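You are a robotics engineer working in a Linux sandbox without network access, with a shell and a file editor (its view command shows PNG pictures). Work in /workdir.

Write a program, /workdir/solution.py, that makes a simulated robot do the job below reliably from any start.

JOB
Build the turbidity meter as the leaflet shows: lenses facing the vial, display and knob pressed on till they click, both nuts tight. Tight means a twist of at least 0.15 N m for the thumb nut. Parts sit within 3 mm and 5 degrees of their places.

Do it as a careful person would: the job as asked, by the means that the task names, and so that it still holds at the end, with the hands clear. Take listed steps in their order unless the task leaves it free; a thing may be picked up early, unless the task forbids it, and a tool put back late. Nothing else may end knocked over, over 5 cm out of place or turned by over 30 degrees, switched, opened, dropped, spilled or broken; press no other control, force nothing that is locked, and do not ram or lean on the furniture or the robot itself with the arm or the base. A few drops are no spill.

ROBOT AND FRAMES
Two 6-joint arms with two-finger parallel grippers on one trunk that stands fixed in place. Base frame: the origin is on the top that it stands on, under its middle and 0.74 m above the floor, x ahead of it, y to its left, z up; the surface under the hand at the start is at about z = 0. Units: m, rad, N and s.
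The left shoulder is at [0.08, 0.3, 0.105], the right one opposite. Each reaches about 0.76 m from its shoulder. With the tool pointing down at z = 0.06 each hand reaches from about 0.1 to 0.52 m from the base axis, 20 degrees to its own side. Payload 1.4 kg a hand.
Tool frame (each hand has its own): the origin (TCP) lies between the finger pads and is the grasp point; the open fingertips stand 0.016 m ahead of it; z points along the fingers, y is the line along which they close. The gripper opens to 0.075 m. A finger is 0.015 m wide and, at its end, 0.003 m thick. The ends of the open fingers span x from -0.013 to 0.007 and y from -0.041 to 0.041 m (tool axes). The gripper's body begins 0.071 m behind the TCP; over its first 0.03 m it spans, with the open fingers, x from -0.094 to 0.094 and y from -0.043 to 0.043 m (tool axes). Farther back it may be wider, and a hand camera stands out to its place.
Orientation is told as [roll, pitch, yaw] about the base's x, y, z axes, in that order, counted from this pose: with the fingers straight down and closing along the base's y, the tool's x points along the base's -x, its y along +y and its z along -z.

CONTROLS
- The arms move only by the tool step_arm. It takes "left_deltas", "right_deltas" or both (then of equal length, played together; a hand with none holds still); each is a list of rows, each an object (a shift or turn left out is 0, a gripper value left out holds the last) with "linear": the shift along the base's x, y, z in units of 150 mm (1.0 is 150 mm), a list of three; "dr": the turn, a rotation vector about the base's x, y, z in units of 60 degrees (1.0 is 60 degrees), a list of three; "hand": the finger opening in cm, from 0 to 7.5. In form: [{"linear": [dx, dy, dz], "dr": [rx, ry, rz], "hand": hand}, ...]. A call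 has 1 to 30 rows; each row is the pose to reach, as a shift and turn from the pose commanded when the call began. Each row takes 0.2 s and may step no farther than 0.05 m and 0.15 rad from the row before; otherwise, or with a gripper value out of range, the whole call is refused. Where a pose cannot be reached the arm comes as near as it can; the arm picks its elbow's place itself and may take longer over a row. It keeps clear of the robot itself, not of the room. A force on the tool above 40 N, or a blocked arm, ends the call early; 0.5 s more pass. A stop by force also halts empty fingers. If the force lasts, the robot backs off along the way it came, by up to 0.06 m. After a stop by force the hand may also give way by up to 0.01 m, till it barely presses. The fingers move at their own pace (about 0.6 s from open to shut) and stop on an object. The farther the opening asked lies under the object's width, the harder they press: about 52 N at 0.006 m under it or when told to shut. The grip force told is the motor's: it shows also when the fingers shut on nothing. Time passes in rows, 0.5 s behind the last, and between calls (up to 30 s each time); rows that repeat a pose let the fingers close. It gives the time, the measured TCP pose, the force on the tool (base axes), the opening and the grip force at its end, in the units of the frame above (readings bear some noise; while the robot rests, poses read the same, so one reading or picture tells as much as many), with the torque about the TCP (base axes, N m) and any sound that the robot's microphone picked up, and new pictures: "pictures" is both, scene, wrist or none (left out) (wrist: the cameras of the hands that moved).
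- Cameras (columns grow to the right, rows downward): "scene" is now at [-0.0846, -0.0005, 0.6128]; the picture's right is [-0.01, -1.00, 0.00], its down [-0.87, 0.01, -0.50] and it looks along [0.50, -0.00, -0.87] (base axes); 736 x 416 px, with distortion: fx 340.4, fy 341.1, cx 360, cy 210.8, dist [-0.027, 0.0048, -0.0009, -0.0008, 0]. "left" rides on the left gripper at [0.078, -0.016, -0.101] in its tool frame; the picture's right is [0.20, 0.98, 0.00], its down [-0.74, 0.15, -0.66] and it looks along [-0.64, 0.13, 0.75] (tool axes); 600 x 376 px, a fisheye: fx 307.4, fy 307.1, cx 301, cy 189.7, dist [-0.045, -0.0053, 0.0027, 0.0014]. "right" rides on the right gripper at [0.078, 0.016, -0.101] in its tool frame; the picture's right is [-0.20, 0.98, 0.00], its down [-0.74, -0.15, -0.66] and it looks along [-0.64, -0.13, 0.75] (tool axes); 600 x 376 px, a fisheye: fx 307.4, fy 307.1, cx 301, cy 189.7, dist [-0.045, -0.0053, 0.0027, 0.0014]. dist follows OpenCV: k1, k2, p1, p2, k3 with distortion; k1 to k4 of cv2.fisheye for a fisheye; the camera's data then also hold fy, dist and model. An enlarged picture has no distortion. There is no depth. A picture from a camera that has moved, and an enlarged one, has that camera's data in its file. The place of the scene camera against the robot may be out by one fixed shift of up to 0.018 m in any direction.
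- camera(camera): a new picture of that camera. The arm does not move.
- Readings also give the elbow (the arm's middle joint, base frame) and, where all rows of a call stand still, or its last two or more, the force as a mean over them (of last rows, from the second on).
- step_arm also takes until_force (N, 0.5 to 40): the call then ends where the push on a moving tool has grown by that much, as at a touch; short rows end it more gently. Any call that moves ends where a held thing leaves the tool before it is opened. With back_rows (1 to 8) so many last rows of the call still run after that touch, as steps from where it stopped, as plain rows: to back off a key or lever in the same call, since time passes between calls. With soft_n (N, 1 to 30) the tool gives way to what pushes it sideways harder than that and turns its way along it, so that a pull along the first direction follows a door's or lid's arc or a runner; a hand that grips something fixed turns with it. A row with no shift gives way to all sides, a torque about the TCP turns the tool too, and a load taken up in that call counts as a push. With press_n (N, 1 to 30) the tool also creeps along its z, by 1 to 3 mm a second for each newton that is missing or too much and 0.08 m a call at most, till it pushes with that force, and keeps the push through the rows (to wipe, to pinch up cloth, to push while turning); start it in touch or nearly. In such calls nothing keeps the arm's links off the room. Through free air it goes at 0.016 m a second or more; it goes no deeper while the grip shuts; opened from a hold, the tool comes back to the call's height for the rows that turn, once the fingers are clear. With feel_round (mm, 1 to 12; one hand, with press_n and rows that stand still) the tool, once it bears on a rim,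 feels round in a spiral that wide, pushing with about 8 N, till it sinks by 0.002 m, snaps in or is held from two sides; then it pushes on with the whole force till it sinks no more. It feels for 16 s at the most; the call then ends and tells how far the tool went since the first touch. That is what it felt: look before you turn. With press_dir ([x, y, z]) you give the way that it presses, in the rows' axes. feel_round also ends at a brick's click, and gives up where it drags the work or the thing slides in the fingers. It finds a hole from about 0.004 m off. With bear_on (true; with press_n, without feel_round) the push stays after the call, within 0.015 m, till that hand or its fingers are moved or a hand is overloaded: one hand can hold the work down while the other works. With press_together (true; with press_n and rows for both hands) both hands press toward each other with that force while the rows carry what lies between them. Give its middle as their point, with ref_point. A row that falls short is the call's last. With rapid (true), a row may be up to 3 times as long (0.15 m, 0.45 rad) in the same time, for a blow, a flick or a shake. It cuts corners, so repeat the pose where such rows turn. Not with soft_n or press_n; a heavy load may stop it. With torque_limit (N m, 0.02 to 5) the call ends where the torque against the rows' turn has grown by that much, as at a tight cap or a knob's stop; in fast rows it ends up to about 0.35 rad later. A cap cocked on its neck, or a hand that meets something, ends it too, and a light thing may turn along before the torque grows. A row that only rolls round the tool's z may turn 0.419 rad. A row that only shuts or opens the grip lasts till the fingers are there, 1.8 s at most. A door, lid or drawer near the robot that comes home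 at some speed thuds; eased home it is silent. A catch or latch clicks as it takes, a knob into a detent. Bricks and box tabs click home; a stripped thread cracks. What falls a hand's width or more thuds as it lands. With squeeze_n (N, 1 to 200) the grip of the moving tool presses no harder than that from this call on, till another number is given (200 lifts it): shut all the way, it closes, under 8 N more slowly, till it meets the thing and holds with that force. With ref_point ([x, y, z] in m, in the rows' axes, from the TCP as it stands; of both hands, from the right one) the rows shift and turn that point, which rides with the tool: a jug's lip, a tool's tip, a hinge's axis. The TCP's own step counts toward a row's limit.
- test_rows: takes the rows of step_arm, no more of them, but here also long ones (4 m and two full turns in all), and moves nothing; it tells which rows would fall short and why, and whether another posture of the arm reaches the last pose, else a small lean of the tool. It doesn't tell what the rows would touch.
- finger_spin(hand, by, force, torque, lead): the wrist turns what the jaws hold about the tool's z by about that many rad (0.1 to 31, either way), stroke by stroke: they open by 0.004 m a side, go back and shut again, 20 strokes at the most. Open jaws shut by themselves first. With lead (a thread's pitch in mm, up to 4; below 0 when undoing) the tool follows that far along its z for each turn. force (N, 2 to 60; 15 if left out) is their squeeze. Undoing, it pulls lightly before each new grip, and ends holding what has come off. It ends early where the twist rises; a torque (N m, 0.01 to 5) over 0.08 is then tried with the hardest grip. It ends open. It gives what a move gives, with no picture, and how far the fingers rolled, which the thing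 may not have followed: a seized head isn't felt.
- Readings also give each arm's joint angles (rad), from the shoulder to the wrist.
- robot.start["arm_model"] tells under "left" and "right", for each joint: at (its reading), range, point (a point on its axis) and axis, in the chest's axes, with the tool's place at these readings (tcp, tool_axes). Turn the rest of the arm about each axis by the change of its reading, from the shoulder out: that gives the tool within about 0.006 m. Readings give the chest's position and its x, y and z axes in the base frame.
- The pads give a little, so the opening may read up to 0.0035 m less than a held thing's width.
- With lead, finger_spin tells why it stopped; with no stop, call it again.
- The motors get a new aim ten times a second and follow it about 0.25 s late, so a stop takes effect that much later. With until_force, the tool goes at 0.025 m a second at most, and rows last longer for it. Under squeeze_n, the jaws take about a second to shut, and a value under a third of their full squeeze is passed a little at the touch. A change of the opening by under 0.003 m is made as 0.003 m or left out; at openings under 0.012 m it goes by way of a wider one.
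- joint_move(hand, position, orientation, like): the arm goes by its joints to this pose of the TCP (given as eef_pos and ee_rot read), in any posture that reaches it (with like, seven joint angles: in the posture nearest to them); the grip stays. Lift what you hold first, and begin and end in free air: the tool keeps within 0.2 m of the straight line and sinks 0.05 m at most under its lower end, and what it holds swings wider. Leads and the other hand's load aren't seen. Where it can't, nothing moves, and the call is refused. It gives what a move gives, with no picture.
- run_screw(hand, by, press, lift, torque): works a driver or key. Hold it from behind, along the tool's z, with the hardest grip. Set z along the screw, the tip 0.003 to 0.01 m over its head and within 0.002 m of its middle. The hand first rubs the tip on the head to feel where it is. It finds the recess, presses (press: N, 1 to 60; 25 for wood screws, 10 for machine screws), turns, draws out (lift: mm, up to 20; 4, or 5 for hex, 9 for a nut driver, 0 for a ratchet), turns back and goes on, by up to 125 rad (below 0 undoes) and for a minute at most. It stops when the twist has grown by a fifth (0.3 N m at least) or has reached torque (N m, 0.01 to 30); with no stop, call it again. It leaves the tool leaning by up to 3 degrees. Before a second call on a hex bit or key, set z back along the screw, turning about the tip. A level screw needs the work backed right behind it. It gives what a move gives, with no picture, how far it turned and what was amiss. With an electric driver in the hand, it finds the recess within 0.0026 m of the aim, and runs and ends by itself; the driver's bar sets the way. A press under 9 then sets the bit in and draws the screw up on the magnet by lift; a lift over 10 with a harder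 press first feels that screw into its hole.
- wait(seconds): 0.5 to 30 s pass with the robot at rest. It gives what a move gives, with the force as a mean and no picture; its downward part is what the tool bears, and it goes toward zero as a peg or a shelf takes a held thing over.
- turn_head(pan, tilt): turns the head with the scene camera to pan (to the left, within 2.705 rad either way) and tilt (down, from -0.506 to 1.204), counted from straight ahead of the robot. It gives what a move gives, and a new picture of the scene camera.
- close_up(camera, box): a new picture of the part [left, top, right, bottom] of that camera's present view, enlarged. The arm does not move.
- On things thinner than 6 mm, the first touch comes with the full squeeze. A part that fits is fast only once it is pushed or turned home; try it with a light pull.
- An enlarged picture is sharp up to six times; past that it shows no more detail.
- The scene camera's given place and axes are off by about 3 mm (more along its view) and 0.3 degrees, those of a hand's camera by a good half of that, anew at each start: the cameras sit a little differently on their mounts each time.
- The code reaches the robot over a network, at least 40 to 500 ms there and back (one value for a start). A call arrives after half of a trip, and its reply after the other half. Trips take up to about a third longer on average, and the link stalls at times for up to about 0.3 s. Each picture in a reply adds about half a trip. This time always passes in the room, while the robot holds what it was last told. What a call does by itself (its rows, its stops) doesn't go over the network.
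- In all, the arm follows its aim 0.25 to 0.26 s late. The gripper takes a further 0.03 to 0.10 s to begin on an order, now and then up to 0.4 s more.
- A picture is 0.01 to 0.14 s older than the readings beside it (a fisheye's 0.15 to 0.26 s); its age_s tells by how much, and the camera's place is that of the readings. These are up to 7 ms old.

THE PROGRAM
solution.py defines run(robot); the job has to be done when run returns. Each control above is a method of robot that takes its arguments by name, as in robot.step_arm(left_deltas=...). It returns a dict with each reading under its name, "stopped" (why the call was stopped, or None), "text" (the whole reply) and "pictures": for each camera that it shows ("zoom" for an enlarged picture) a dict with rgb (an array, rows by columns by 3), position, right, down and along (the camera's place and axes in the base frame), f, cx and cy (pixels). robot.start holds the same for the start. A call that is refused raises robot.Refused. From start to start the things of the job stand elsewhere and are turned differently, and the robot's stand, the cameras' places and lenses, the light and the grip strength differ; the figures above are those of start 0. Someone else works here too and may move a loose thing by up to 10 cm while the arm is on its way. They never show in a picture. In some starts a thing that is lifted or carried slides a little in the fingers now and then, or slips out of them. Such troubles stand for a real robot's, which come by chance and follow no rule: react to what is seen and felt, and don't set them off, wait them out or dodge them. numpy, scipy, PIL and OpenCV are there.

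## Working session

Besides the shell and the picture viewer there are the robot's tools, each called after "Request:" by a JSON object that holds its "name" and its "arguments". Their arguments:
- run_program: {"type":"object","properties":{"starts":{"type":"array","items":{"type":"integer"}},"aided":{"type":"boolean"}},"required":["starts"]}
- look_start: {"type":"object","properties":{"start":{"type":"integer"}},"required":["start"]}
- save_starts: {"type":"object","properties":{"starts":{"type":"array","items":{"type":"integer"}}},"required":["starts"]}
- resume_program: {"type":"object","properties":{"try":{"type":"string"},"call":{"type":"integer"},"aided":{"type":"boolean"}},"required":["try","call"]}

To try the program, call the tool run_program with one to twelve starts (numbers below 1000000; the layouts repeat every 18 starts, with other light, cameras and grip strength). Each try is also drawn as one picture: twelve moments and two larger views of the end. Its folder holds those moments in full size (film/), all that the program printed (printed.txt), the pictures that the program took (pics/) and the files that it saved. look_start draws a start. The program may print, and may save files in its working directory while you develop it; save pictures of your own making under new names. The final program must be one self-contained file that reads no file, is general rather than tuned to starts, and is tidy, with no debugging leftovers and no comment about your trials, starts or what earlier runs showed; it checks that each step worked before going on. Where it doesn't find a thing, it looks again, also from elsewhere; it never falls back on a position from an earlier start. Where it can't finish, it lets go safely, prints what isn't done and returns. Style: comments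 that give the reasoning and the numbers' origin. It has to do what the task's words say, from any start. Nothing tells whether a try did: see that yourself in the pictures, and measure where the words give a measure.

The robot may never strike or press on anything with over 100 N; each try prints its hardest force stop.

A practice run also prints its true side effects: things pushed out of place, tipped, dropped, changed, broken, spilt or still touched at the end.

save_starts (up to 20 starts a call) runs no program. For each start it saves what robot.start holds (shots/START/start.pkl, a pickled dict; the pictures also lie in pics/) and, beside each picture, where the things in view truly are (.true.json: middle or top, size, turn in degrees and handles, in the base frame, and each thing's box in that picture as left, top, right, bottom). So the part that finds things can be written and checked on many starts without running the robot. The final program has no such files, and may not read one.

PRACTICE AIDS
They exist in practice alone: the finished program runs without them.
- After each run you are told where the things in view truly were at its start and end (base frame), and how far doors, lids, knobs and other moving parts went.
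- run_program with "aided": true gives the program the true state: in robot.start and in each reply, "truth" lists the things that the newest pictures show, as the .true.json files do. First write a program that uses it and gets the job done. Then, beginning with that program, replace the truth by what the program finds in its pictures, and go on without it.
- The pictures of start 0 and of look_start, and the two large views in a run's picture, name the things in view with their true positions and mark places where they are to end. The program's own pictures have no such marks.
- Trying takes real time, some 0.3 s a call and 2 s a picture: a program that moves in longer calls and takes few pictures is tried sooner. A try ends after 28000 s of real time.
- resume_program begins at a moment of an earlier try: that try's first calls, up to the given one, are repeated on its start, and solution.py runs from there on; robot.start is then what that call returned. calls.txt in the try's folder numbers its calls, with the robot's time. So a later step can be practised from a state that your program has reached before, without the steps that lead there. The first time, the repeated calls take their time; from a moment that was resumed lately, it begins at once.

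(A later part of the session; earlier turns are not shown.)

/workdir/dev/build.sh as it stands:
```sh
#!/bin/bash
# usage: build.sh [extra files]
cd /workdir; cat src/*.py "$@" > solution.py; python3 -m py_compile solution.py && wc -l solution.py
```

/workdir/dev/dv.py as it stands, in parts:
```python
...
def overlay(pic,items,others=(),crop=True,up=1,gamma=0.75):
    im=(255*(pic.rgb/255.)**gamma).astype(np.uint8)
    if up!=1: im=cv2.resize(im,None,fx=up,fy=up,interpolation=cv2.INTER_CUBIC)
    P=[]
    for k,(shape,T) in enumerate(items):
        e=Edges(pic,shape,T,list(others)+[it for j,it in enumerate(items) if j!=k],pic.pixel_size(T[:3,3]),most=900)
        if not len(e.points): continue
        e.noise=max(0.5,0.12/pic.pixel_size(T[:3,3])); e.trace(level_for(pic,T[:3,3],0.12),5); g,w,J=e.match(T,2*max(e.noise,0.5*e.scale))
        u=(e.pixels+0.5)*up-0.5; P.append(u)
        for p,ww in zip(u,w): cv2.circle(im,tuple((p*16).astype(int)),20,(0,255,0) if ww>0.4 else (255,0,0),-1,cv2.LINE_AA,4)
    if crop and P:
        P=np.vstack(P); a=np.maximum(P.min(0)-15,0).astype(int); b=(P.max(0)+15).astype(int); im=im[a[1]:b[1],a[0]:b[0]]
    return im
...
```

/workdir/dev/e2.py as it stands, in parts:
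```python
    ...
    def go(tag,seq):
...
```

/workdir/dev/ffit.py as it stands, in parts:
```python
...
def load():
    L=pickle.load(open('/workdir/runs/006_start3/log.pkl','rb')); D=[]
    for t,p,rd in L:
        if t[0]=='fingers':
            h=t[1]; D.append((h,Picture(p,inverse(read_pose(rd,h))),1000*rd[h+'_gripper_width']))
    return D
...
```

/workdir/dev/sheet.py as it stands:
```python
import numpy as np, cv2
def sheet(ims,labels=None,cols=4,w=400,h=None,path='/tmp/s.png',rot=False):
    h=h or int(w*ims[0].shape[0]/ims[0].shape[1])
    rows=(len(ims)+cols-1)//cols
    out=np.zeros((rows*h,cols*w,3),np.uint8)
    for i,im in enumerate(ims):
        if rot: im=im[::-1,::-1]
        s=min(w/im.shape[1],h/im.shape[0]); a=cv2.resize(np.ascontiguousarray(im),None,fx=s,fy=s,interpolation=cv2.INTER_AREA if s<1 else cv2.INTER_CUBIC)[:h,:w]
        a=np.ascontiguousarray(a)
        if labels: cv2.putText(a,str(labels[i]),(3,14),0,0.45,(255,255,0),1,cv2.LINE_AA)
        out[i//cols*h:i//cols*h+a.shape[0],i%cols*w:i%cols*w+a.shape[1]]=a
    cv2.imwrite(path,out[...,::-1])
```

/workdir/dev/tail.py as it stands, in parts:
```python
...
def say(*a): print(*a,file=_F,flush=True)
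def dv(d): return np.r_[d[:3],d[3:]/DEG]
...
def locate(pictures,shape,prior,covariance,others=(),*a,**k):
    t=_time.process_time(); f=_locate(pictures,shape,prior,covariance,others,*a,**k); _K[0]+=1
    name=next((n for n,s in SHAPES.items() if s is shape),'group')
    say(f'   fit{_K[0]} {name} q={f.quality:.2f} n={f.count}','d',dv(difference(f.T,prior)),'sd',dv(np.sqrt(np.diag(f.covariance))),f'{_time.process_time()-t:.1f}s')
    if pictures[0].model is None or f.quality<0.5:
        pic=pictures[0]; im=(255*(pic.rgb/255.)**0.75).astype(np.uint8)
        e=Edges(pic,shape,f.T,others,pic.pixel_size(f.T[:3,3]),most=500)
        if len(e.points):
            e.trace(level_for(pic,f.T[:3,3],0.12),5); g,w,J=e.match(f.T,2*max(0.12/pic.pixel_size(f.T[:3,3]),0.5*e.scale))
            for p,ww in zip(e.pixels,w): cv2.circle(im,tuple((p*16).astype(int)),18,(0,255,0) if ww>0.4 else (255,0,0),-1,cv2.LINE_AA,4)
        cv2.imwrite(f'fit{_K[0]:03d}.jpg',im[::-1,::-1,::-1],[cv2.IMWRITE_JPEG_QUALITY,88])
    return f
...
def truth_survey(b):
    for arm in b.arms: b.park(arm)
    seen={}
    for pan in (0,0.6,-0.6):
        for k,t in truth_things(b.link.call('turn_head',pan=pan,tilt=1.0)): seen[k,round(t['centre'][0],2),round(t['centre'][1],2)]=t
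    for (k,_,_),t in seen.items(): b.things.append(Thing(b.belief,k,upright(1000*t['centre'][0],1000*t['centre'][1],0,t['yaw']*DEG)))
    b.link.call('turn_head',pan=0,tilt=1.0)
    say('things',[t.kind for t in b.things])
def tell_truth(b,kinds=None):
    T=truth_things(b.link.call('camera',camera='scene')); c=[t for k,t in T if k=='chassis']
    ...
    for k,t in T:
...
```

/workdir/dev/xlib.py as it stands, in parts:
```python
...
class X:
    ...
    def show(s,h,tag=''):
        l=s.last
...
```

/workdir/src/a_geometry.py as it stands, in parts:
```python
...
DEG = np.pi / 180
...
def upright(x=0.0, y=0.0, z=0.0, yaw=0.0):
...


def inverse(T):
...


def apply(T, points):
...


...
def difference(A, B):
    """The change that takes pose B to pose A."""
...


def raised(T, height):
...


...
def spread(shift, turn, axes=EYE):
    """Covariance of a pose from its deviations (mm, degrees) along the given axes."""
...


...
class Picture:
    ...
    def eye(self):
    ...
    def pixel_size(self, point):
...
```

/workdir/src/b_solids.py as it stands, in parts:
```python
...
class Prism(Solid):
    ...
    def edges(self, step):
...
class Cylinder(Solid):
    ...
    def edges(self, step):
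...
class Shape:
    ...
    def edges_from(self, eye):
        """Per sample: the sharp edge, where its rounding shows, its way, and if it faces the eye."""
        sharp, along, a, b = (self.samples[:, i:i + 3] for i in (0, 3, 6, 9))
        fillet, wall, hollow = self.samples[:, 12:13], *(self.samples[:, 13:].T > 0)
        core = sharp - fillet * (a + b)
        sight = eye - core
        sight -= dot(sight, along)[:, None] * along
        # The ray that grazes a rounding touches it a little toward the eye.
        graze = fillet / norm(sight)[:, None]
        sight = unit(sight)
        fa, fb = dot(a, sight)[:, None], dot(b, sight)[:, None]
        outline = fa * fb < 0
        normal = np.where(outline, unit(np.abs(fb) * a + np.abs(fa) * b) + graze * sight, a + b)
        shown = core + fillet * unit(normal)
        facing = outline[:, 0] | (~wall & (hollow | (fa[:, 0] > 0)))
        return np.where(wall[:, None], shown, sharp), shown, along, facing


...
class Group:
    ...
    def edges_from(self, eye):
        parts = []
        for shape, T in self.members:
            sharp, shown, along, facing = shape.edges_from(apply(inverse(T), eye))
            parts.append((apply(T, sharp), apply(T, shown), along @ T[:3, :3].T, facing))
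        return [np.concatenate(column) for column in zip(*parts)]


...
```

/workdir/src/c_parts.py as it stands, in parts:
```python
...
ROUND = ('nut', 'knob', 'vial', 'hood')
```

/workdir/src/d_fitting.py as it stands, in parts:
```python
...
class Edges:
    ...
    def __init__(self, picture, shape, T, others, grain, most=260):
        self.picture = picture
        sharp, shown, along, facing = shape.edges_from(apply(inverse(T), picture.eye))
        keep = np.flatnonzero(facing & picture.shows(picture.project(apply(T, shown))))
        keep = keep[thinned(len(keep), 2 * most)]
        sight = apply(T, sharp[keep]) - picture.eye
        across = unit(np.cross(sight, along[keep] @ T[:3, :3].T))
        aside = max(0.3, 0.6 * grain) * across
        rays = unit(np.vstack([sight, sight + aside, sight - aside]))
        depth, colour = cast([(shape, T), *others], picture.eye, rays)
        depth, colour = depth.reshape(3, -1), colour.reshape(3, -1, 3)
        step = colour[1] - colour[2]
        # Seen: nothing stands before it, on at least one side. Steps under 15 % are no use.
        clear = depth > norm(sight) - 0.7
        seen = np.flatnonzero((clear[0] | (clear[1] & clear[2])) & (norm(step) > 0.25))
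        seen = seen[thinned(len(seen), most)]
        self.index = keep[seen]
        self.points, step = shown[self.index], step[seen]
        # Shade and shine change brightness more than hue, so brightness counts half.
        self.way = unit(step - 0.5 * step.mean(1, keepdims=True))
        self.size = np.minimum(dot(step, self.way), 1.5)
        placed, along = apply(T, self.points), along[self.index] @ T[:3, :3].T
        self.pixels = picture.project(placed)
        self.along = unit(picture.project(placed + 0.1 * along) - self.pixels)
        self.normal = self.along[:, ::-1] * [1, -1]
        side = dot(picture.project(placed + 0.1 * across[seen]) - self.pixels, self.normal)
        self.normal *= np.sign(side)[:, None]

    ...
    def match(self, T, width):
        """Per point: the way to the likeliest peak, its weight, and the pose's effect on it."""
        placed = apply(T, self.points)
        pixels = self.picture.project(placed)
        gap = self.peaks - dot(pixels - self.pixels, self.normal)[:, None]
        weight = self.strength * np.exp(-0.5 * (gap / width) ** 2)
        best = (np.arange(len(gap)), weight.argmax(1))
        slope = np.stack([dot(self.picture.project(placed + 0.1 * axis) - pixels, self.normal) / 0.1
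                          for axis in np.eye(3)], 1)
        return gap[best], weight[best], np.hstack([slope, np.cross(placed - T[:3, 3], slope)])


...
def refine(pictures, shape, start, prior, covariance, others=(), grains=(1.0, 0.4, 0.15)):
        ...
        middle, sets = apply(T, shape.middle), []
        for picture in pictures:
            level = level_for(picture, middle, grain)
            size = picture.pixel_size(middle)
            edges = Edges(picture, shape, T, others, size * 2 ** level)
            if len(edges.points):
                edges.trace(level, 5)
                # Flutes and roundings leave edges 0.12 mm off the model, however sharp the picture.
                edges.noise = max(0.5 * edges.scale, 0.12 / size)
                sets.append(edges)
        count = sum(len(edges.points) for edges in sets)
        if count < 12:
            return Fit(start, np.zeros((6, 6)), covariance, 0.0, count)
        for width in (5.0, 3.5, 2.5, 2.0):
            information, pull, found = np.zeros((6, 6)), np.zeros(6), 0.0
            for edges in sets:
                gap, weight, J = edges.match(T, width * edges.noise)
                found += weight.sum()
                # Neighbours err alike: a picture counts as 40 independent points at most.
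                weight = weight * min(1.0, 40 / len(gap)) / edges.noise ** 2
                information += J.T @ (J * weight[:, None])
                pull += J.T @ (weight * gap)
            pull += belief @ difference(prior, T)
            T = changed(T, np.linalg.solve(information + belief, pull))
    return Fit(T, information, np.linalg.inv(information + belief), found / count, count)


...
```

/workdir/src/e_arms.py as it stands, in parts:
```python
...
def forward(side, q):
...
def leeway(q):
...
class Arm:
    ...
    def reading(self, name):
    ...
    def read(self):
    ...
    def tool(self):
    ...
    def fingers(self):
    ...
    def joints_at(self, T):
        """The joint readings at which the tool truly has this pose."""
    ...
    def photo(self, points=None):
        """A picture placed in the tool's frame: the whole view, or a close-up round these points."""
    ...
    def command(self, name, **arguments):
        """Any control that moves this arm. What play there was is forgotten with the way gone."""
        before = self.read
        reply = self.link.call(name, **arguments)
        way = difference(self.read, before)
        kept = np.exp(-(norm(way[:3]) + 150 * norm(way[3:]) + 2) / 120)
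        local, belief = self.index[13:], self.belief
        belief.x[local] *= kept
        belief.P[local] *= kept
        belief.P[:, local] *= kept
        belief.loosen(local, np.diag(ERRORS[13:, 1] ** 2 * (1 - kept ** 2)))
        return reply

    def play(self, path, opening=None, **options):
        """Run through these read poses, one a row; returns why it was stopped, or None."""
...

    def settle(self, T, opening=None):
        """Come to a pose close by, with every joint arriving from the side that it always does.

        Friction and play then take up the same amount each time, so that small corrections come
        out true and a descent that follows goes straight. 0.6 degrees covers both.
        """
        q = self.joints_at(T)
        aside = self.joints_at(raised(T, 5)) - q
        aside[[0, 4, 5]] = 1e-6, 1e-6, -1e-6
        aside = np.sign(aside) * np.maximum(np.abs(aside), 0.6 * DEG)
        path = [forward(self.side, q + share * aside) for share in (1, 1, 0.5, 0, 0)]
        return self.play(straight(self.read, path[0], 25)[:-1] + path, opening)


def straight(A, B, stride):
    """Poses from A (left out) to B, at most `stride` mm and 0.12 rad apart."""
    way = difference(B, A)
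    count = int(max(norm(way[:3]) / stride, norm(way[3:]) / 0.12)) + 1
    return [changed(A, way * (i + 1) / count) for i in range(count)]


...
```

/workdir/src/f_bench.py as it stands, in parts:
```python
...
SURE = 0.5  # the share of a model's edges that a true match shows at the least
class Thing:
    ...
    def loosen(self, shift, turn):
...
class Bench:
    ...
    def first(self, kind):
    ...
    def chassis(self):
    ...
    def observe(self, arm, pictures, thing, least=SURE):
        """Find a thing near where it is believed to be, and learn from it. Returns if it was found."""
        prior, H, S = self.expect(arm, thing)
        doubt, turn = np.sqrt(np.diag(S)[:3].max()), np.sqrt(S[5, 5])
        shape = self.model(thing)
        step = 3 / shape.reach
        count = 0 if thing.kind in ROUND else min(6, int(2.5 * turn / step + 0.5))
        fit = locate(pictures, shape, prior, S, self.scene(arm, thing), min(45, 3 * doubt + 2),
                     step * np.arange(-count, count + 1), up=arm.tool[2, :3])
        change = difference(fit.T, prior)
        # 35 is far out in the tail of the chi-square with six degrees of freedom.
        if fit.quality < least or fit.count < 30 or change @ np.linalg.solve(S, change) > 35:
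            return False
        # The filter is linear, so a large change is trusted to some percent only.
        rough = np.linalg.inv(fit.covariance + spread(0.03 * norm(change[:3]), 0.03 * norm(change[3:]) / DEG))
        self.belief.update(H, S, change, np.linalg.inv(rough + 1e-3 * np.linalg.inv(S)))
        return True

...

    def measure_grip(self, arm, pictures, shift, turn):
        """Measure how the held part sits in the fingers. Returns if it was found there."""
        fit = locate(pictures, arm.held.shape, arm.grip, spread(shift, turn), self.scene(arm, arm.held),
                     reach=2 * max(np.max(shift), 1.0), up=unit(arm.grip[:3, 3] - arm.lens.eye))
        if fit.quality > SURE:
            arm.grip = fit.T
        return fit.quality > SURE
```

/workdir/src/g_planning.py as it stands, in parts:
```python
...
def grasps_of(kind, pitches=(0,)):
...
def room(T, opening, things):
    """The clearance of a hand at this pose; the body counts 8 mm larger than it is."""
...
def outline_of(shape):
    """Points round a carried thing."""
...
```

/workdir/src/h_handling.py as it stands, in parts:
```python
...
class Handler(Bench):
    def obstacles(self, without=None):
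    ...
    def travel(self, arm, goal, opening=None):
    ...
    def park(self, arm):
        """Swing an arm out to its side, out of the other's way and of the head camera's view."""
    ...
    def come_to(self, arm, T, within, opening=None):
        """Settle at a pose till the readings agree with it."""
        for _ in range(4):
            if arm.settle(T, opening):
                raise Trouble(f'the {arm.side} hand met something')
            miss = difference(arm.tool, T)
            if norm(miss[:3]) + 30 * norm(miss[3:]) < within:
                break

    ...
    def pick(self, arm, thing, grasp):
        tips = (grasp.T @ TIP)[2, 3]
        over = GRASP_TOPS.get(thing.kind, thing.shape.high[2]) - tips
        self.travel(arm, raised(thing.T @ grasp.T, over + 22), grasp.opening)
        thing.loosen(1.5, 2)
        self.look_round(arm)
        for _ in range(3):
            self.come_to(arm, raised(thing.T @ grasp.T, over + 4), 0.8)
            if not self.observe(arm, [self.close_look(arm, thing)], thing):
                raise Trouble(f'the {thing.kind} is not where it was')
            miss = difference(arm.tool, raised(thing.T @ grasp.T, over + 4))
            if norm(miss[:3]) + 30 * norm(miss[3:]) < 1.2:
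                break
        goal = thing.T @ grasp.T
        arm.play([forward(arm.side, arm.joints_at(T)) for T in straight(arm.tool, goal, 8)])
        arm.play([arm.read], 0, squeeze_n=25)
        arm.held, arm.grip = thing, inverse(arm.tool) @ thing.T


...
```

```bash
cd /workdir; python3 - <<'EOF'
import pickle,numpy as np,glob
np.set_printoptions(precision=2,suppress=True,linewidth=200,floatmode='fixed')
D,Q=pickle.load(open(sorted(glob.glob('runs/*_start1'))[-1]+'/log.pkl','rb'))
for tag,c,q,t in D:
    if tag[0]!='off': print(tag[0],tag[1],round(c[0],1),q[0]-c,q[1]-c)
EOF
```

```text
same 0.6 0.0 [ 0.10 -0.55  0.46 -0.37  0.02 -0.10] [ 0.48 -0.49  0.24 -0.15 -0.14 -0.71]
same 0.6 0.0 [ 0.05 -0.55  0.39 -0.30  0.02 -0.16] [ 0.55 -0.54  0.03 -0.12 -0.21 -0.67]
same 0.6 0.0 [-0.01 -0.67  0.32 -0.28  0.15 -0.16] [ 0.38 -0.57  0.06  0.05 -0.14 -0.67]
same 0.6 0.0 [-0.12 -0.49  0.05 -0.07  0.14  0.00] [ 0.48 -0.52  0.12  0.01 -0.25 -0.60]
same 0.6 0.0 [-0.15 -0.49  0.06 -0.07  0.14 -0.02] [ 0.56 -0.58  0.22 -0.15 -0.26 -0.79]
same 0.6 0.0 [-0.02 -0.68  0.43 -0.25  0.20  0.02] [ 0.60 -0.59  0.27 -0.18 -0.26 -0.60]
same 1.5 0.0 [-0.11 -0.90  0.45 -0.46  0.22  0.16] [ 0.52 -0.48  0.41 -0.17 -0.01 -0.64]
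same 1.5 0.0 [-0.07 -0.53 -0.15  0.23  0.20 -0.04] [ 0.57 -0.47  0.29 -0.05 -0.01 -0.69]
same 1.5 0.0 [-0.14 -0.87  0.35 -0.21  0.21 -0.14] [ 0.38 -0.49  0.00 -0.04  0.03 -0.61]
same 1.5 0.0 [ 0.03 -0.89  0.30 -0.19  0.44 -0.21] [ 0.63 -0.65  0.26 -0.03 -0.02 -0.86]
same 1.5 0.0 [-0.10 -0.79  0.22 -0.27  0.44 -0.01] [ 0.46 -0.77  0.75 -0.52  0.14 -0.80]
same 1.5 0.0 [ 0.05 -0.52 -0.13  0.26  0.19 -0.05] [ 0.46 -0.54  0.07 -0.06 -0.03 -0.75]
slow 1.5 0.0 [ 0.02 -0.66  0.51 -0.48  0.09 -0.14] [ 0.44 -0.20 -0.31  0.32  0.11 -0.78]
slow 1.5 0.0 [-0.02 -0.82  0.26 -0.34  0.22  0.02] [ 0.57 -0.47  0.29 -0.05  0.05 -0.80]
slow 1.5 0.0 [ 0.02 -0.68  0.20 -0.14  0.32 -0.14] [ 0.62 -0.59  0.30 -0.13  0.15 -0.85]
slow 1.5 0.0 [ 0.09 -0.35  0.00 -0.04  0.19 -0.20] [ 0.63 -0.65  0.39 -0.27  0.20 -0.75]
slow 1.5 0.0 [-0.13 -0.62  0.21 -0.09  0.31  0.01] [ 0.65 -0.70  0.55 -0.09  0.05 -0.88]
slow 1.5 0.0 [ 0.10 -0.87  0.66 -0.46  0.21 -0.10] [ 0.52 -0.41  0.12 -0.00 -0.02 -0.75]
fast 1.5 0.0 [ 0.09 -0.51  0.35 -0.23  0.31 -0.09] [ 0.49 -0.81  0.41 -0.30  0.02 -0.84]
fast 1.5 0.0 [-0.03 -0.43 -0.69  0.32  0.10 -0.32] [ 0.66 -0.43  0.25 -0.17 -0.02 -0.77]
fast 1.5 0.0 [-0.00 -0.12 -0.70  0.32  0.31 -0.28] [ 0.58 -0.61 -0.11  0.08  0.14 -0.70]
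fast 1.5 0.0 [-0.19 -0.43 -0.69  0.22  0.33  0.08] [ 0.41 -0.72  0.19 -0.10 -0.09 -0.64]
fast 1.5 0.0 [ 0.01 -0.37 -0.72  0.30  0.21 -0.12] [ 0.74 -0.73  0.28 -0.07 -0.14 -0.74]
fast 1.5 0.0 [ 0.04 -0.46 -0.69  0.36  0.15 -0.15] [ 0.78 -0.90  0.70 -0.43 -0.15 -0.78]
hold 0 0.0 [ 0.03 -0.48 -0.65  0.33  0.15 -0.14] [ 0.74 -0.82  0.59 -0.29 -0.03 -0.68]
hold 0 0.0 [ 0.03 -0.48 -0.65  0.33  0.15 -0.14] [ 0.74 -0.81  0.61 -0.32 -0.03 -0.68]
hold 0 0.0 [ 0.03 -0.48 -0.65  0.33  0.15 -0.14] [ 0.73 -0.83  0.62 -0.32 -0.03 -0.67]
stair 0 0.0 [ 0.02 -0.50 -0.60  0.30  0.15 -0.14] [ 0.72 -0.83  0.63 -0.32 -0.03 -0.72]
stair 0 -0.1 [-0.08 -0.48 -0.84  0.53  0.19 -0.15] [ 0.55 -0.90  0.49 -0.20 -0.04 -0.67]
stair 0 -0.2 [-0.08 -0.60 -0.30  0.01  0.29 -0.15] [ 0.59 -1.02  0.86 -0.38  0.07 -0.70]
stair 0 -0.3 [-0.13 -0.69 -0.20 -0.05  0.28 -0.10] [ 0.82 -0.95  0.89 -0.45 -0.11 -0.82]
stair 0 -0.4 [ 0.16 -0.64  0.14 -0.04  0.01 -0.15] [ 0.65 -0.54  0.73 -0.28 -0.10 -0.76]
stair 0 -0.5 [-0.00 -0.63  0.05 -0.17  0.11 -0.23] [ 0.64 -0.67  0.71 -0.40 -0.01 -0.87]
stair 0 -0.6 [-0.08 -0.74  0.21 -0.33  0.21 -0.15] [ 0.67 -0.52  0.55 -0.32  0.10 -0.79]
stair 0 -0.7 [-0.04 -0.87  0.45 -0.54  0.31 -0.19] [ 0.74 -0.67  0.47 -0.30 -0.09 -0.97]
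stair 0 -0.8 [-0.10 -0.89  0.36 -0.53  0.41 -0.13] [ 0.69 -0.76  0.56 -0.51  0.00 -0.92]
stair 0 -0.9 [-0.03 -0.55  0.23 -0.34  0.08 -0.31] [ 0.63 -0.41  0.36 -0.23  0.01 -0.86]
stair 0 -1.0 [ 0.00 -0.63  0.43 -0.40  0.17 -0.29] [ 0.62 -0.54  0.27 -0.24  0.10 -0.85]
stair 0 -1.1 [-0.03 -0.55  0.22 -0.15  0.14 -0.26] [ 0.66 -0.43  0.32 -0.38  0.21 -0.89]
stair 0 -1.2 [-0.16 -0.62  0.12 -0.09  0.23 -0.13] [ 0.54 -0.55  0.39 -0.42  0.07 -0.76]
stair 0 -1.3 [-0.03 -0.79  0.46 -0.35  0.33 -0.26] [ 0.64 -0.30  0.17  0.08  0.14 -0.87]
stair 0 -1.4 [ 0.02 -0.90  0.49 -0.27  0.31 -0.02] [ 0.72 -0.46  0.23 -0.14 -0.11 -0.89]
stair 0 -1.5 [ 0.03 -0.83  0.31 -0.28  0.35 -0.03] [ 0.69 -0.58  0.27 -0.04 -0.01 -1.04]
stair 0 -1.5 [ 0.02 -0.85  0.32 -0.26  0.35 -0.02] [ 0.71 -0.57  0.25 -0.04 -0.01 -1.05]
stair 0 -1.4 [-0.03 -0.73  0.50 -0.40  0.19  0.03] [ 0.65 -0.40  0.26 -0.00 -0.05 -0.82]
stair 0 -1.3 [ 0.00 -0.51  0.46 -0.31  0.19  0.11] [ 0.63 -0.32  0.32 -0.04 -0.15 -0.80]
stair 0 -1.2 [-0.12 -0.38  0.55 -0.42  0.09  0.24] [ 0.49 -0.18  0.37 -0.13 -0.19 -0.66]
stair 0 -1.1 [-0.19 -0.31  0.46 -0.30 -0.01  0.30] [ 0.65 -0.19  0.02 -0.02 -0.30 -0.65]
stair 0 -1.0 [-0.18 -0.19  0.43 -0.30 -0.11  0.29] [ 0.48 -0.06  0.01  0.08 -0.40 -0.60]
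stair 0 -0.9 [-0.31 -0.11  0.47 -0.36  0.02  0.36] [ 0.36 -0.02  0.14 -0.13 -0.10 -0.36]
stair 0 -0.8 [-0.26 -0.01  0.54 -0.42 -0.07  0.32] [ 0.30  0.04  0.25 -0.19 -0.26 -0.30]
stair 0 -0.7 [-0.28  0.15  0.26 -0.20 -0.17  0.34] [ 0.38  0.18  0.25  0.00 -0.40 -0.38]
stair 0 -0.6 [-0.30  0.16  0.06 -0.18 -0.14  0.30] [ 0.40  0.09  0.50 -0.30 -0.28 -0.28]
stair 0 -0.5 [-0.18  0.21  0.12 -0.14 -0.29  0.29] [ 0.38  0.20  0.43 -0.11 -0.38 -0.32]
stair 0 -0.4 [-0.13  0.34  0.13 -0.06 -0.34  0.24] [ 0.27  0.32  0.50 -0.21 -0.48 -0.21]
stair 0 -0.3 [-0.35 -0.04  0.27 -0.22 -0.07  0.46] [ 0.47  0.36  0.34 -0.11 -0.46 -0.30]
stair 0 -0.2 [-0.36  0.21  0.05  0.21 -0.13  0.53] [ 0.45  0.31  0.48 -0.10 -0.56 -0.39]
stair 0 -0.1 [-0.48  0.21  0.26 -0.02 -0.23  0.65] [ 0.16  0.22  0.38 -0.28 -0.28 -0.51]
stair 0 0.0 [-0.48 -0.32  0.61 -0.61 -0.38  0.66] [ 0.38  0.23  0.32 -0.14 -0.38 -0.49]
stair 0 0.1 [-0.30 -0.22  0.73 -0.50 -0.50  0.47] [ 0.30  0.17  0.21 -0.26 -0.44 -0.42]
stair 0 0.2 [-0.41 -0.12  0.45 -0.28 -0.60  0.58] [ 0.32  0.06  0.35 -0.31 -0.55 -0.43]
stair 0 0.3 [-0.13 -0.17  0.39 -0.37 -0.28  0.13] [ 0.32  0.17  0.45 -0.43 -0.65 -0.44]
stair 0 0.4 [-0.22 -0.05  0.40 -0.30 -0.38  0.22] [ 0.31 -0.03  0.50 -0.36 -0.53 -0.43]
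stair 0 0.5 [-0.16 -0.11  0.48 -0.21 -0.48  0.05] [ 0.29 -0.01  0.63 -0.36 -0.51 -0.40]
dither 0 0.0 [-0.14 -0.33  0.30 -0.20  0.01  0.02] [ 0.51 -0.14  0.19 -0.05 -0.11 -0.57]
dither 0 0.0 [-0.18 -0.41  0.28 -0.20  0.08  0.30] [ 0.34 -0.19  0.05  0.03 -0.29 -0.45]
dither 0 0.0 [-0.35 -0.48  0.79 -0.42  0.12  0.23] [ 0.34 -0.31  0.49 -0.17 -0.23 -0.34]
dither 0 0.0 [-0.28 -0.49  0.07  0.02  0.02  0.16] [ 0.49  0.08 -0.16  0.19 -0.11 -0.60]
dither 0 0.0 [-0.39 -0.16  0.00 -0.06  0.13  0.21] [ 0.38 -0.20  0.16 -0.19 -0.24 -0.50]
dither 0 0.0 [-0.22 -0.14  0.28 -0.15 -0.11 -0.13] [ 0.51 -0.42  0.41  0.02 -0.23 -0.74]
dither 0 0.0 [-0.53 -0.33  0.61 -0.62  0.19  0.30] [ 0.65 -0.07  0.08 -0.23 -0.24 -0.76]
dither 0 0.0 [-0.34 -0.34  0.06  0.05  0.01  0.06] [ 0.42 -0.46  0.65 -0.54 -0.13 -0.65]
dither2 0 0.0 [-0.11 -0.50  0.42 -0.43 -0.09  0.22] [ 0.68 -0.27 -0.01  0.18 -0.35 -0.91]
dither2 0 0.0 [-0.40 -0.27  0.49 -0.28  0.06  0.40] [ 0.39 -0.30  0.44 -0.37 -0.13 -0.56]
dither2 0 0.0 [-0.52 -0.57  0.42 -0.08 -0.10  0.23] [ 0.25 -0.41  0.61 -0.31 -0.12 -0.48]
dither2 0 0.0 [-0.20 -0.35  0.28 -0.05 -0.11  0.26] [ 0.38 -0.30  0.11 -0.09 -0.13 -0.66]
dither2 0 0.0 [-0.27 -0.62  0.48 -0.26  0.02  0.27] [ 0.52 -0.26  0.20 -0.05 -0.12 -0.52]
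dither2 0 0.0 [-0.21 -0.68  0.66 -0.49  0.03  0.10] [ 0.25 -0.41  0.57 -0.27 -0.01 -0.36]
dither2 0 0.0 [-0.10 -0.52  0.56 -0.26  0.07 -0.02] [ 0.41 -0.31  0.38 -0.05 -0.34 -0.52]
dither2 0 0.0 [-0.26 -0.57  0.24 -0.18 -0.03  0.03] [ 0.37 -0.22  0.01 -0.01 -0.24 -0.49]
```

```bash
cd /workdir; for s in 0 8; do echo START $s; python3 - <<EOF
import re
k=None; t=0; w=''
for l in open('runs/008_start$s/log.txt'):
    if l.startswith('====='): k=l.split()[1]; print(); print(k,end=': '); on=False
    m=re.match(r'#\d+ t=(\d+).* w (\S+) (\S+)',l)
    if m: t=m.group(1); w=m.group(2)+'/'+m.group(3)
    if l.startswith('grip'): on=True
    if 'cmd' in l: on=False
    m=re.match(r'\s+fit\d+ (\w+) q=(\S+) n=\d+ d \[(.*?)\]',l)
    if m and m.group(1)==k and on:
        d=[float(x) for x in m.group(3).split()]; print(f't{t} {w} q{m.group(2)} x{d[0]:.1f} z{d[2]:.1f} p{d[4]:.1f} |',end=' ')
EOF
done; tail -32 runs/008_start8/log.txt | grep -v "joints allow" | head -24 | cut -c1-150
```

```text
START 0

block: t38 45.5/26.7 q0.83 x-0.7 z-0.2 p0.0 | t43 45.5/27.1 q0.79 x-0.6 z1.5 p-4.1 | t50 45.5/27.0 q0.80 x-0.3 z0.3 p-0.4 | t57 45.5/27.0 q0.76 x-0.2 z0.2 p-0.1 | t61 45.0/21.1 q0.33 x0.6 z1.4 p-2.1 | 
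lamp: t85 7.3/25.6 q0.87 x-0.1 z-0.7 p0.1 | t96 7.3/24.6 q0.79 x0.4 z0.7 p-2.9 | t103 7.3/24.3 q0.79 x-0.2 z0.3 p0.2 | t110 7.3/24.1 q0.82 x-0.1 z0.3 p0.1 | t116 7.3/24.6 q0.85 x-0.1 z0.2 p0.1 | t123 7.3/24.7 q0.88 x-0.1 z0.1 p-0.0 | 
beam: t164 19.0/24.9 q0.90 x0.4 z-0.9 p-0.3 | t168 19.0/25.0 q0.89 x0.0 z-0.2 p-0.2 | t175 19.0/25.1 q0.92 x0.2 z-0.2 p0.1 | t181 19.0/25.2 q0.92 x0.1 z-0.2 p-0.1 | t188 19.0/24.1 q0.92 x0.1 z-0.1 p-0.1 | t195 19.0/25.2 q0.93 x0.0 z-0.1 p0.0 | 
scatter: t230 7.0/39.9 q0.70 x-0.4 z-1.5 p-0.5 | t233 7.3/24.0 q0.74 x0.1 z0.2 p0.3 | t240 7.3/24.1 q0.78 x0.0 z-0.0 p0.1 | t247 7.3/24.0 q0.75 x-0.0 z0.1 p0.0 | t249 7.3/23.8 q0.78 x-0.0 z0.0 p0.1 | t256 7.3/23.4 q0.77 x-0.0 z0.0 p-0.0 | 
battery: t300 41.1/25.5 q0.76 x-1.5 z0.2 p-2.2 | t308 41.1/25.4 q0.72 x0.1 z1.5 p-2.5 | t315 41.1/25.7 q0.68 x-0.4 z0.5 p-0.2 | t322 41.1/25.6 q0.70 x-0.1 z0.1 p-0.1 | t329 41.1/25.9 q0.72 x0.1 z-0.2 p0.1 | t336 41.1/25.8 q0.73 x-0.1 z0.2 p-0.1 | 
board: t361 13.3/22.7 q0.65 x0.3 z-0.9 p0.2 | t371 13.3/22.7 q0.69 x-0.1 z-0.1 p-0.2 | t378 13.3/22.9 q0.70 x-0.1 z-0.1 p-0.2 | t385 13.3/23.2 q0.68 x-0.0 z-0.1 p-0.1 | t392 13.3/23.0 q0.69 x-0.0 z0.0 p-0.1 | t399 13.3/22.6 q0.69 x-0.0 z0.0 p0.0 | 
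display: t420 29.4/25.9 q0.86 x0.0 z0.3 p0.5 | t426 29.4/25.7 q0.80 x0.0 z-0.1 p-0.4 | t434 29.4/25.9 q0.80 x0.1 z-0.0 p-0.1 | t441 29.4/26.0 q0.80 x-0.0 z-0.1 p-0.1 | t448 29.4/25.7 q0.79 x0.0 z0.1 p0.0 | t455 29.4/26.0 q0.79 x-0.0 z0.0 p0.0 | START 8

block: t54 45.4/25.6 q0.83 x-0.6 z-0.2 p-0.1 | t58 45.4/25.3 q0.85 x-0.0 z0.0 p-0.0 | t67 45.4/25.9 q0.85 x0.0 z-0.0 p0.0 | t75 45.4/25.7 q0.83 x0.0 z-0.0 p-0.0 | t84 45.4/25.8 q0.84 x-0.0 z-0.1 p-0.0 | t92 45.4/26.0 q0.83 x-0.0 z0.1 p-0.0 | 
lamp: t136 19.1/26.3 q0.89 x-0.2 z0.1 p-0.5 | t141 19.1/22.5 q0.89 x0.1 z-0.1 p-0.0 | t149 19.1/22.9 q0.88 x0.1 z-0.2 p-0.1 | t158 19.1/22.4 q0.90 x-0.0 z-0.1 p-0.1 | t166 19.1/21.8 q0.90 x0.1 z-0.1 p-0.0 | t175 19.1/21.9 q0.89 x0.1 z-0.1 p-0.1 | 
beam: t210 7.2/39.6 q0.83 x-0.7 z-0.2 p-0.2 | t221 6.8/39.2 q0.90 x0.2 z-0.1 p0.3 | t230 6.8/39.7 q0.91 x0.0 z-0.0 p-0.0 | t239 6.8/39.4 q0.91 x0.0 z-0.0 p-0.0 | t248 6.8/38.3 q0.91 x0.0 z-0.0 p-0.0 | t256 6.8/39.5 q0.91 x-0.0 z-0.1 p0.0 | 
scatter: t289 19.4/21.4 q0.87 x0.1 z-0.8 p0.2 | t298 19.4/21.0 q0.81 x0.1 z-0.0 p0.2 | t307 19.4/21.2 q0.80 x0.0 z0.0 p0.1 | t316 19.4/21.5 q0.81 x-0.0 z-0.0 p-0.0 | t324 19.4/21.1 q0.81 x0.0 z-0.0 p0.0 | t333 19.4/21.5 q0.80 x0.0 z-0.0 p-0.0 | 
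battery: #228 t=354 step l n=5 [361.4 144.1  42.5] F [-0.3  0.9  0.6] Tz -0.01 w 54.4 0.0  
#229 t=356 step l n=5 [359.9 143.4  43.1] F [ 0.  -0.6  0.2] Tz -0.01 w 54.4 0.0  
   fit97 battery q=0.77 n=146 d [-1.96 -0.79  1.56  0.03 -1.51 -0.12] sd [0.1  0.06 0.15 0.18 0.16 0.16] 0.0s
Traceback (most recent call last):
  File "solution.py", line 1222, in run
    b.pick(arm,thing,g); say('grip',dv(difference(arm.grip,inverse(g.T))))
    ~~~~~~^^^^^^^^^^^^^
  File "solution.py", line 1127, in pick
    raise Trouble(f'the {thing.kind} is not where it was')
<run_path>.Trouble: the battery is not where it was

#231 t=363 step l n=28 [236.7 529.1 198.7] F [-0.5 -0.1 -0.7] Tz -0.01 w 54.4 0.2  
#232 t=367 step l n=13 [ 27.3 543.2 198.7] F [1.3 0.3 1.2] Tz 0.03 w 54.4 0.0  
   TRUTH chassis [0.201, -0.05, 0.032] in chassis [ 0. -0. 32.] foot 0.0 yaw 0.0 tilt 0
   TRUTH block [0.246, -0.065, 0.022] in chassis [-47.4   0.4  22. ] foot 12.5 yaw 0.0 tilt 0
   TRUTH lamp [0.268, -0.066, 0.032] in chassis [-68.7  -5.5  32. ] foot 15.5 yaw 90.0 tilt 0
   TRUTH beam [0.228, -0.053, 0.032] in chassis [-26.6  -5.5  32. ] foot 15.5 yaw -90.0 tilt 0
   TRUTH scatter [0.241, -0.079, 0.032] in chassis [-47.   15.2  32. ] foot 15.5 yaw 0.0 tilt 0
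   TRUTH board [0.368, -0.294, 0.025] in chassis [-234.2  180.5   25. ] foot 0.5 yaw -8.0 tilt 0
   TRUTH battery [0.36, 0.147, 0.011] in chassis [ -90.3 -236.5   11. ] foot 0.0 yaw 134.0 tilt 0
   TRUTH cover [0.388, 0.006, 0.023] in chassis [-160.5 -111.    23. ] foot 0.0 yaw 98.0 tilt 0
   TRUTH vial [0.292, 0.301, 0.031] in chassis [  21.9 -361.9   31. ] foot 0.0 yaw -173.0 tilt 0
   TRUTH hood [0.259, 0.378, 0.017] in chassis [  77.1 -425.    17. ] foot 0.0 yaw -25.0 tilt 0
   TRUTH display [0.169, 0.076, 0.007] in chassis [  69.4 -109.9    7. ] foot 0.0 yaw -171.0 tilt 0
```

```bash
cd /workdir; cat > dev/show.py <<'EOF'
import sys,cv2,glob
sys.path.insert(0,'/workdir/dev')
from sheet import sheet
# usage: show.py cols width run:num,num ...
cols,w=int(sys.argv[1]),int(sys.argv[2]); ims=[];lab=[]
for a in sys.argv[3:]:
    r,ns=a.split(':'); d=sorted(glob.glob(f'/workdir/runs/{r}'))[-1]
    for n in ns.split(','):
        f=f'{d}/fit{int(n):03d}.jpg' if n.isdigit() else sorted(glob.glob(f'{d}/{n}'))[-1]
        im=cv2.imread(f)
        if im is None: continue
        ims.append(im[...,::-1]); lab.append(r+':'+n)
sheet(ims,lab,cols=cols,w=w,h=int(w*max(i.shape[0]/i.shape[1] for i in ims).__format__('.2f').__float__()) if 0 else int(w*min(1,max(i.shape[0]/i.shape[1] for i in ims))))
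EOF
python3 dev/show.py 3 480 008_start8:97 008_start0:11,13,33,152,153
```

```text
(no output)
```

View /tmp/s.png

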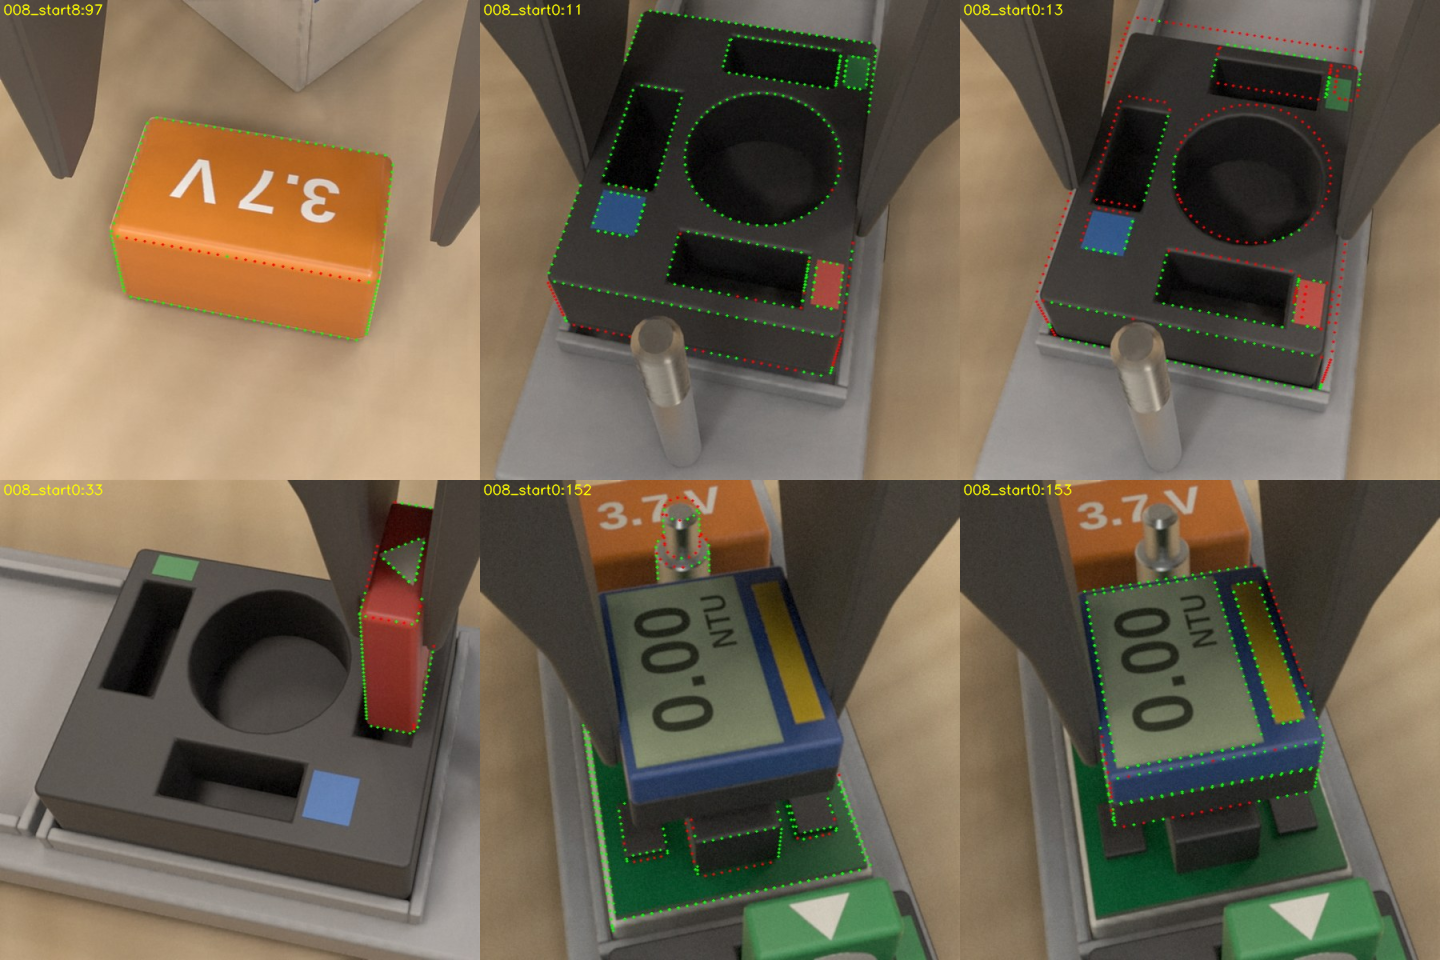

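```bash
cd /workdir; python3 - <<'EOF'
s=open('src/b_solids.py').read()
s=s.replace('''        """Per sample: the sharp edge, where its rounding shows, its way, and if it faces the eye."""''',
'''        """Per sample: the sharp edge, where its rounding shows, its way, if it faces the eye, and
        how vague it is: on a rounded crease, the light decides where the edge appears."""''')
s=s.replace('''        return np.where(wall[:, None], shown, sharp), shown, along, facing
''','''        vague = np.where(outline, 0, 0.5 * fillet)[:, 0]
        return np.where(wall[:, None], shown, sharp), shown, along, facing, vague
''')
s=s.replace('''            sharp, shown, along, facing = shape.edges_from(apply(inverse(T), eye))
            parts.append((apply(T, sharp), apply(T, shown), along @ T[:3, :3].T, facing))''','''            sharp, shown, along, *rest = shape.edges_from(apply(inverse(T), eye))
            parts.append((apply(T, sharp), apply(T, shown), along @ T[:3, :3].T, *rest))''')
open('src/b_solids.py','w').write(s)
s=open('src/d_fitting.py').read()
s=s.replace("sharp, shown, along, facing = shape.edges_from","sharp, shown, along, facing, vague = shape.edges_from")
s=s.replace("        self.points, step = shown[self.index], step[seen]\n","        self.points, self.vague, step = shown[self.index], vague[self.index], step[seen]\n")
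s=s.replace("np.exp(-0.5 * (gap / width) ** 2)","np.exp(-0.5 * (gap / width[:, None]) ** 2)")
s=s.replace("edges.noise = max(0.5 * edges.scale, 0.12 / size)","edges.noise = np.maximum(0.5 * edges.scale, np.hypot(0.12, edges.vague) / size)")
s=s.replace("counts as 40 independent","counts as 25 independent").replace("min(1.0, 40 / len(gap))","min(1.0, 25 / len(gap))")
open('src/d_fitting.py','w').write(s)
s=open('dev/tail.py').read()
s=s.replace("e.match(f.T,2*max(0.12/pic.pixel_size(f.T[:3,3]),0.5*e.scale))","e.match(f.T,2*np.maximum(np.hypot(0.12,e.vague)/pic.pixel_size(f.T[:3,3]),0.5*e.scale))")
open('dev/tail.py','w').write(s)
s=open('dev/dv.py').read()
s=s.replace("e.noise=max(0.5,0.12/pic.pixel_size(T[:3,3]))","e.noise=np.maximum(0.5,np.hypot(.12,e.vague)/pic.pixel_size(T[:3,3]))").replace("2*max(e.noise,0.5*e.scale)","2*np.maximum(e.noise,0.5*e.scale)")
open('dev/dv.py','w').write(s)

s=open('src/f_bench.py').read()
a=s.index("    def measure_grip")
s=s[:a]+'''    def measure_grip(self, arm, pictures):
        """Measure how the held part sits in the fingers. Returns if it was found there.

        Between flat pads it can only slide along them and pitch about the line that joins them.
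        """
        shape, scene = arm.held.shape, self.scene(arm, arm.held)
        kept = locate(pictures, shape, arm.grip, spread([0.6, 0.4, 0.5], [0.5, 0.8, 0.7]), scene)
        slid = locate(pictures, shape, arm.grip, spread([8, 0.4, 8], [0.7, 12, 1]), scene, 14,
                      np.arange(-20, 21, 5) * DEG, np.array([0.0, 1.0, 0.0]))
        fit = slid if slid.quality > kept.quality + 0.05 else kept
        if fit.quality > SURE:
            arm.grip = fit.T
        return fit.quality > SURE
'''
s=s.replace("np.linalg.solve(S, change) > 35","np.linalg.solve(S + spread(1, 0.7), change) > 30").replace("# 35 is","# 30 is")
open('src/f_bench.py','w').write(s)

s=open('src/e_arms.py').read()
a=s.index("    def settle"); b=s.index("def straight")
s=s[:a]+'''    def go(self, T, opening=None, stride=12, **options):
        """A short straight move."""
        path = straight(self.read, forward(self.side, self.joints_at(T)), stride)
        return self.play(path + path[-1:], opening, **options)


'''+s[b:]
s=s.replace("+ 2) / 120)","+ 6) / 120)")
open('src/e_arms.py','w').write(s)
s=open('src/h_handling.py').read()
s=s.replace("if arm.settle(T, opening):","if arm.go(T, opening):").replace("range(4):","range(3):").replace(", 0.8)",", 1.2)").replace("< 1.2:","< 2:")
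s=s.replace("arm.play([arm.read], 0, squeeze_n=25)","arm.play([arm.read], 0, squeeze_n=30 if thing.kind == 'vial' else 200)")
open('src/h_handling.py','w').write(s)
EOF
cat > dev/e3.py <<'EOF'
SE={'block':(None,upright(-48,0,12),4.5),'lamp':('block',upright(-21.07,-6,3,np.pi/2),16),'beam':('block',upright(21.07,-6,3,-np.pi/2),16),'scatter':('block',upright(0,15.03,3),16),
'battery':(None,upright(68,0,12),7.2),'board':(None,upright(18,0,12),4.5),'display':('board',upright(-10,0,20),7),'cover':(None,upright(0,0,12),52),
'nut':(None,upright(91,0,51),13),'nut2':(None,upright(-91,0,51),13),'vial':('cover',upright(-48,-6,3),43),'knob':('board',upright(19.5,0,40),9),'hood':('cover',upright(-48,-6,39),26)}
def seat_of(b,k):
    base,T,entry=SE[k]
    return T if base is None else b.first(base).seat@T
def choose(b,thing,k):
    best=[]
    for arm in b.arms:
        for g in grasps_of(thing.kind):
            A=thing.T@g.T; la=min(leeway(arm.joints_at(T)) for T in (A,raised(A,15)))
            if la<0: continue
            ra=room(A,g.opening,b.obstacles(thing))
            for flip in ((0,np.pi) if thing.kind=='battery' else np.arange(0,6.28,.5) if thing.kind in ROUND else (0,)):
                B=b.chassis.T@seat_of(b,k)@upright(yaw=flip)@g.T
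                l=min(la,*(leeway(arm.joints_at(T)) for T in (B,raised(B,25))))
                if l<0: continue
                r=min(ra,room(B,g.width+5,b.obstacles(thing)))
                best.append((min(l,0.3)*10+min(r,4)+(2 if g.width==20 else 0)-0.3*abs(arm.joints_at(B)[5])-0.1*abs(arm.joints_at(A)[5]),arm,g,flip,l,r))
    best.sort(key=lambda x:-x[0]); say('choices',[(x[1].side,x[2].width,round(x[4],2),round(float(x[5]),1)) for x in best[:4]])
    return best[0][1:4]
def look_insert(b,arm,thing,k,flip):
    base=SE[k][0]
    full=arm.photo(); S=inverse(arm.tool)@b.chassis.T@seat_of(b,k)@upright(yaw=flip)
    zoom=arm.photo(np.vstack([apply(arm.grip,outline_of(thing.shape)*1.15),apply(S,outline_of(thing.shape)*[1.5,1.5,0]+[0,0,SE[k][2]*(k!='cover')])]))
    b.observe(arm,[full,zoom],b.chassis,0.4)
    if base:
        part=b.first(base); C=inverse(arm.tool)@b.chassis.T
        f=locate([zoom],part.shape,C@part.seat,spread([.5,.5,.05],[.1,.1,.5],C),b.scene(arm,part)); part.seat=inverse(C)@f.T
    b.measure_grip(arm,[zoom])
def run(robot):
    b=Handler(robot); _LINK[0]=b.link; truth_survey(b); rng=np.random.default_rng(int(b.chassis.T[0,3]))
    for k in ('block','lamp','beam','scatter','battery','board','display','cover','nut','nut2','vial','knob','hood'):
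      try:
        thing=next(t for t in b.loose if t.kind==k.rstrip('2')); arm,g,flip=choose(b,thing,k); say('=====',k,arm.side)
        b.pick(arm,thing,g); arm.grip[1,3]=0 if k!='cover' else arm.grip[1,3]
        arm.go(raised(arm.tool,12))
        b.measure_grip(arm,[arm.photo(apply(arm.grip,outline_of(thing.shape)*1.3))]); say('grip',dv(difference(arm.grip,inverse(g.T))))
        entry=SE[k][2]; goal=lambda h,x=0,y=0: b.chassis.T@upright(x,y,h)@seat_of(b,k)@upright(yaw=flip)@inverse(arm.grip)
        over=lambda: dv(difference(inverse(b.chassis.T)@arm.tool@arm.grip,seat_of(b,k)@upright(yaw=flip)))
        b.chassis.loosen(1,0.5)
        if k=='cover':
            b.travel(arm,goal(entry+10,0,65)); look_insert(b,arm,thing,k,flip); b.come_to(arm,goal(entry+6,0,55),1); look_insert(b,arm,thing,k,flip)
            b.come_to(arm,goal(entry+6),1); b.come_to(arm,goal(entry-8),1); entry=16
        else:
            b.travel(arm,goal(entry+15)); look_insert(b,arm,thing,k,flip)
            b.come_to(arm,goal(entry+4),1); look_insert(b,arm,thing,k,flip)
        a=rng.uniform(0,6.28); off=(2.2 if k not in('cover','vial','hood') else 1.0)*np.array([np.cos(a),np.sin(a)])
        b.come_to(arm,goal(entry+3,*off),0.8); say('  OVER before',over())
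        arm.go(goal(entry-4,*off),stride=4); say('  OVER touch',over(),'entry',entry)
        down=[0,0,-1]
        if over()[2]>entry-1.8 or k.startswith('nut'):
            arm.play([arm.read]*3,press_n=10,feel_round=4,press_dir=down); say('  OVER felt',over())
        if k.startswith('nut'):
            arm.photo(apply(arm.grip,outline_of(thing.shape)*2))
            for i in range(4):
                r=arm.command('finger_spin',hand=arm.side,by=20,torque=0.25,lead=1.0); say('  OVER spun',over()); tell_truth(b,['nut','chassis'])
                arm.photo(apply(arm.grip,outline_of(thing.shape)*2))
                if r['stopped'] or 'tight' in r['text']: break
        else:
            if over()[2]>3: arm.go(goal(-2),stride=5); say('  OVER down',over())
            n={'display':30,'knob':30}.get(k,8)
            arm.play([arm.read]*(12 if n>10 else 5),press_n=n,press_dir=down); say('  OVER pressed',over())
            for i in range(3):
                F=arm.reading('wrist_force')[2]
                if F<3: break
                arm.play([raised(arm.read,min(F,30)*0.9)])
            arm.play([arm.read],g.width+6)
        thing.seat=seat_of(b,k)@upright(yaw=flip); arm.held=None
        arm.go(raised(arm.tool,32)); b.chassis.loosen(1.5,1)
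        b.observe(arm,[arm.photo()],b.chassis)
        C=inverse(arm.tool)@b.chassis.T
        f=locate([arm.photo(apply(C@thing.seat,outline_of(thing.shape)*1.3))],thing.shape,C@thing.seat,spread([1,1,3],[2,2,2],C),b.scene(arm,thing),reach=4)
        say('   SEATED',k,dv(difference(inverse(C)@f.T,thing.seat)))
      except Exception:
        say(traceback.format_exc()); break
    for arm in b.arms: b.park(arm)
    tell_truth(b)
EOF
dev/build.sh dev/tail.py dev/e3.py
```

```text
1268 solution.py
```

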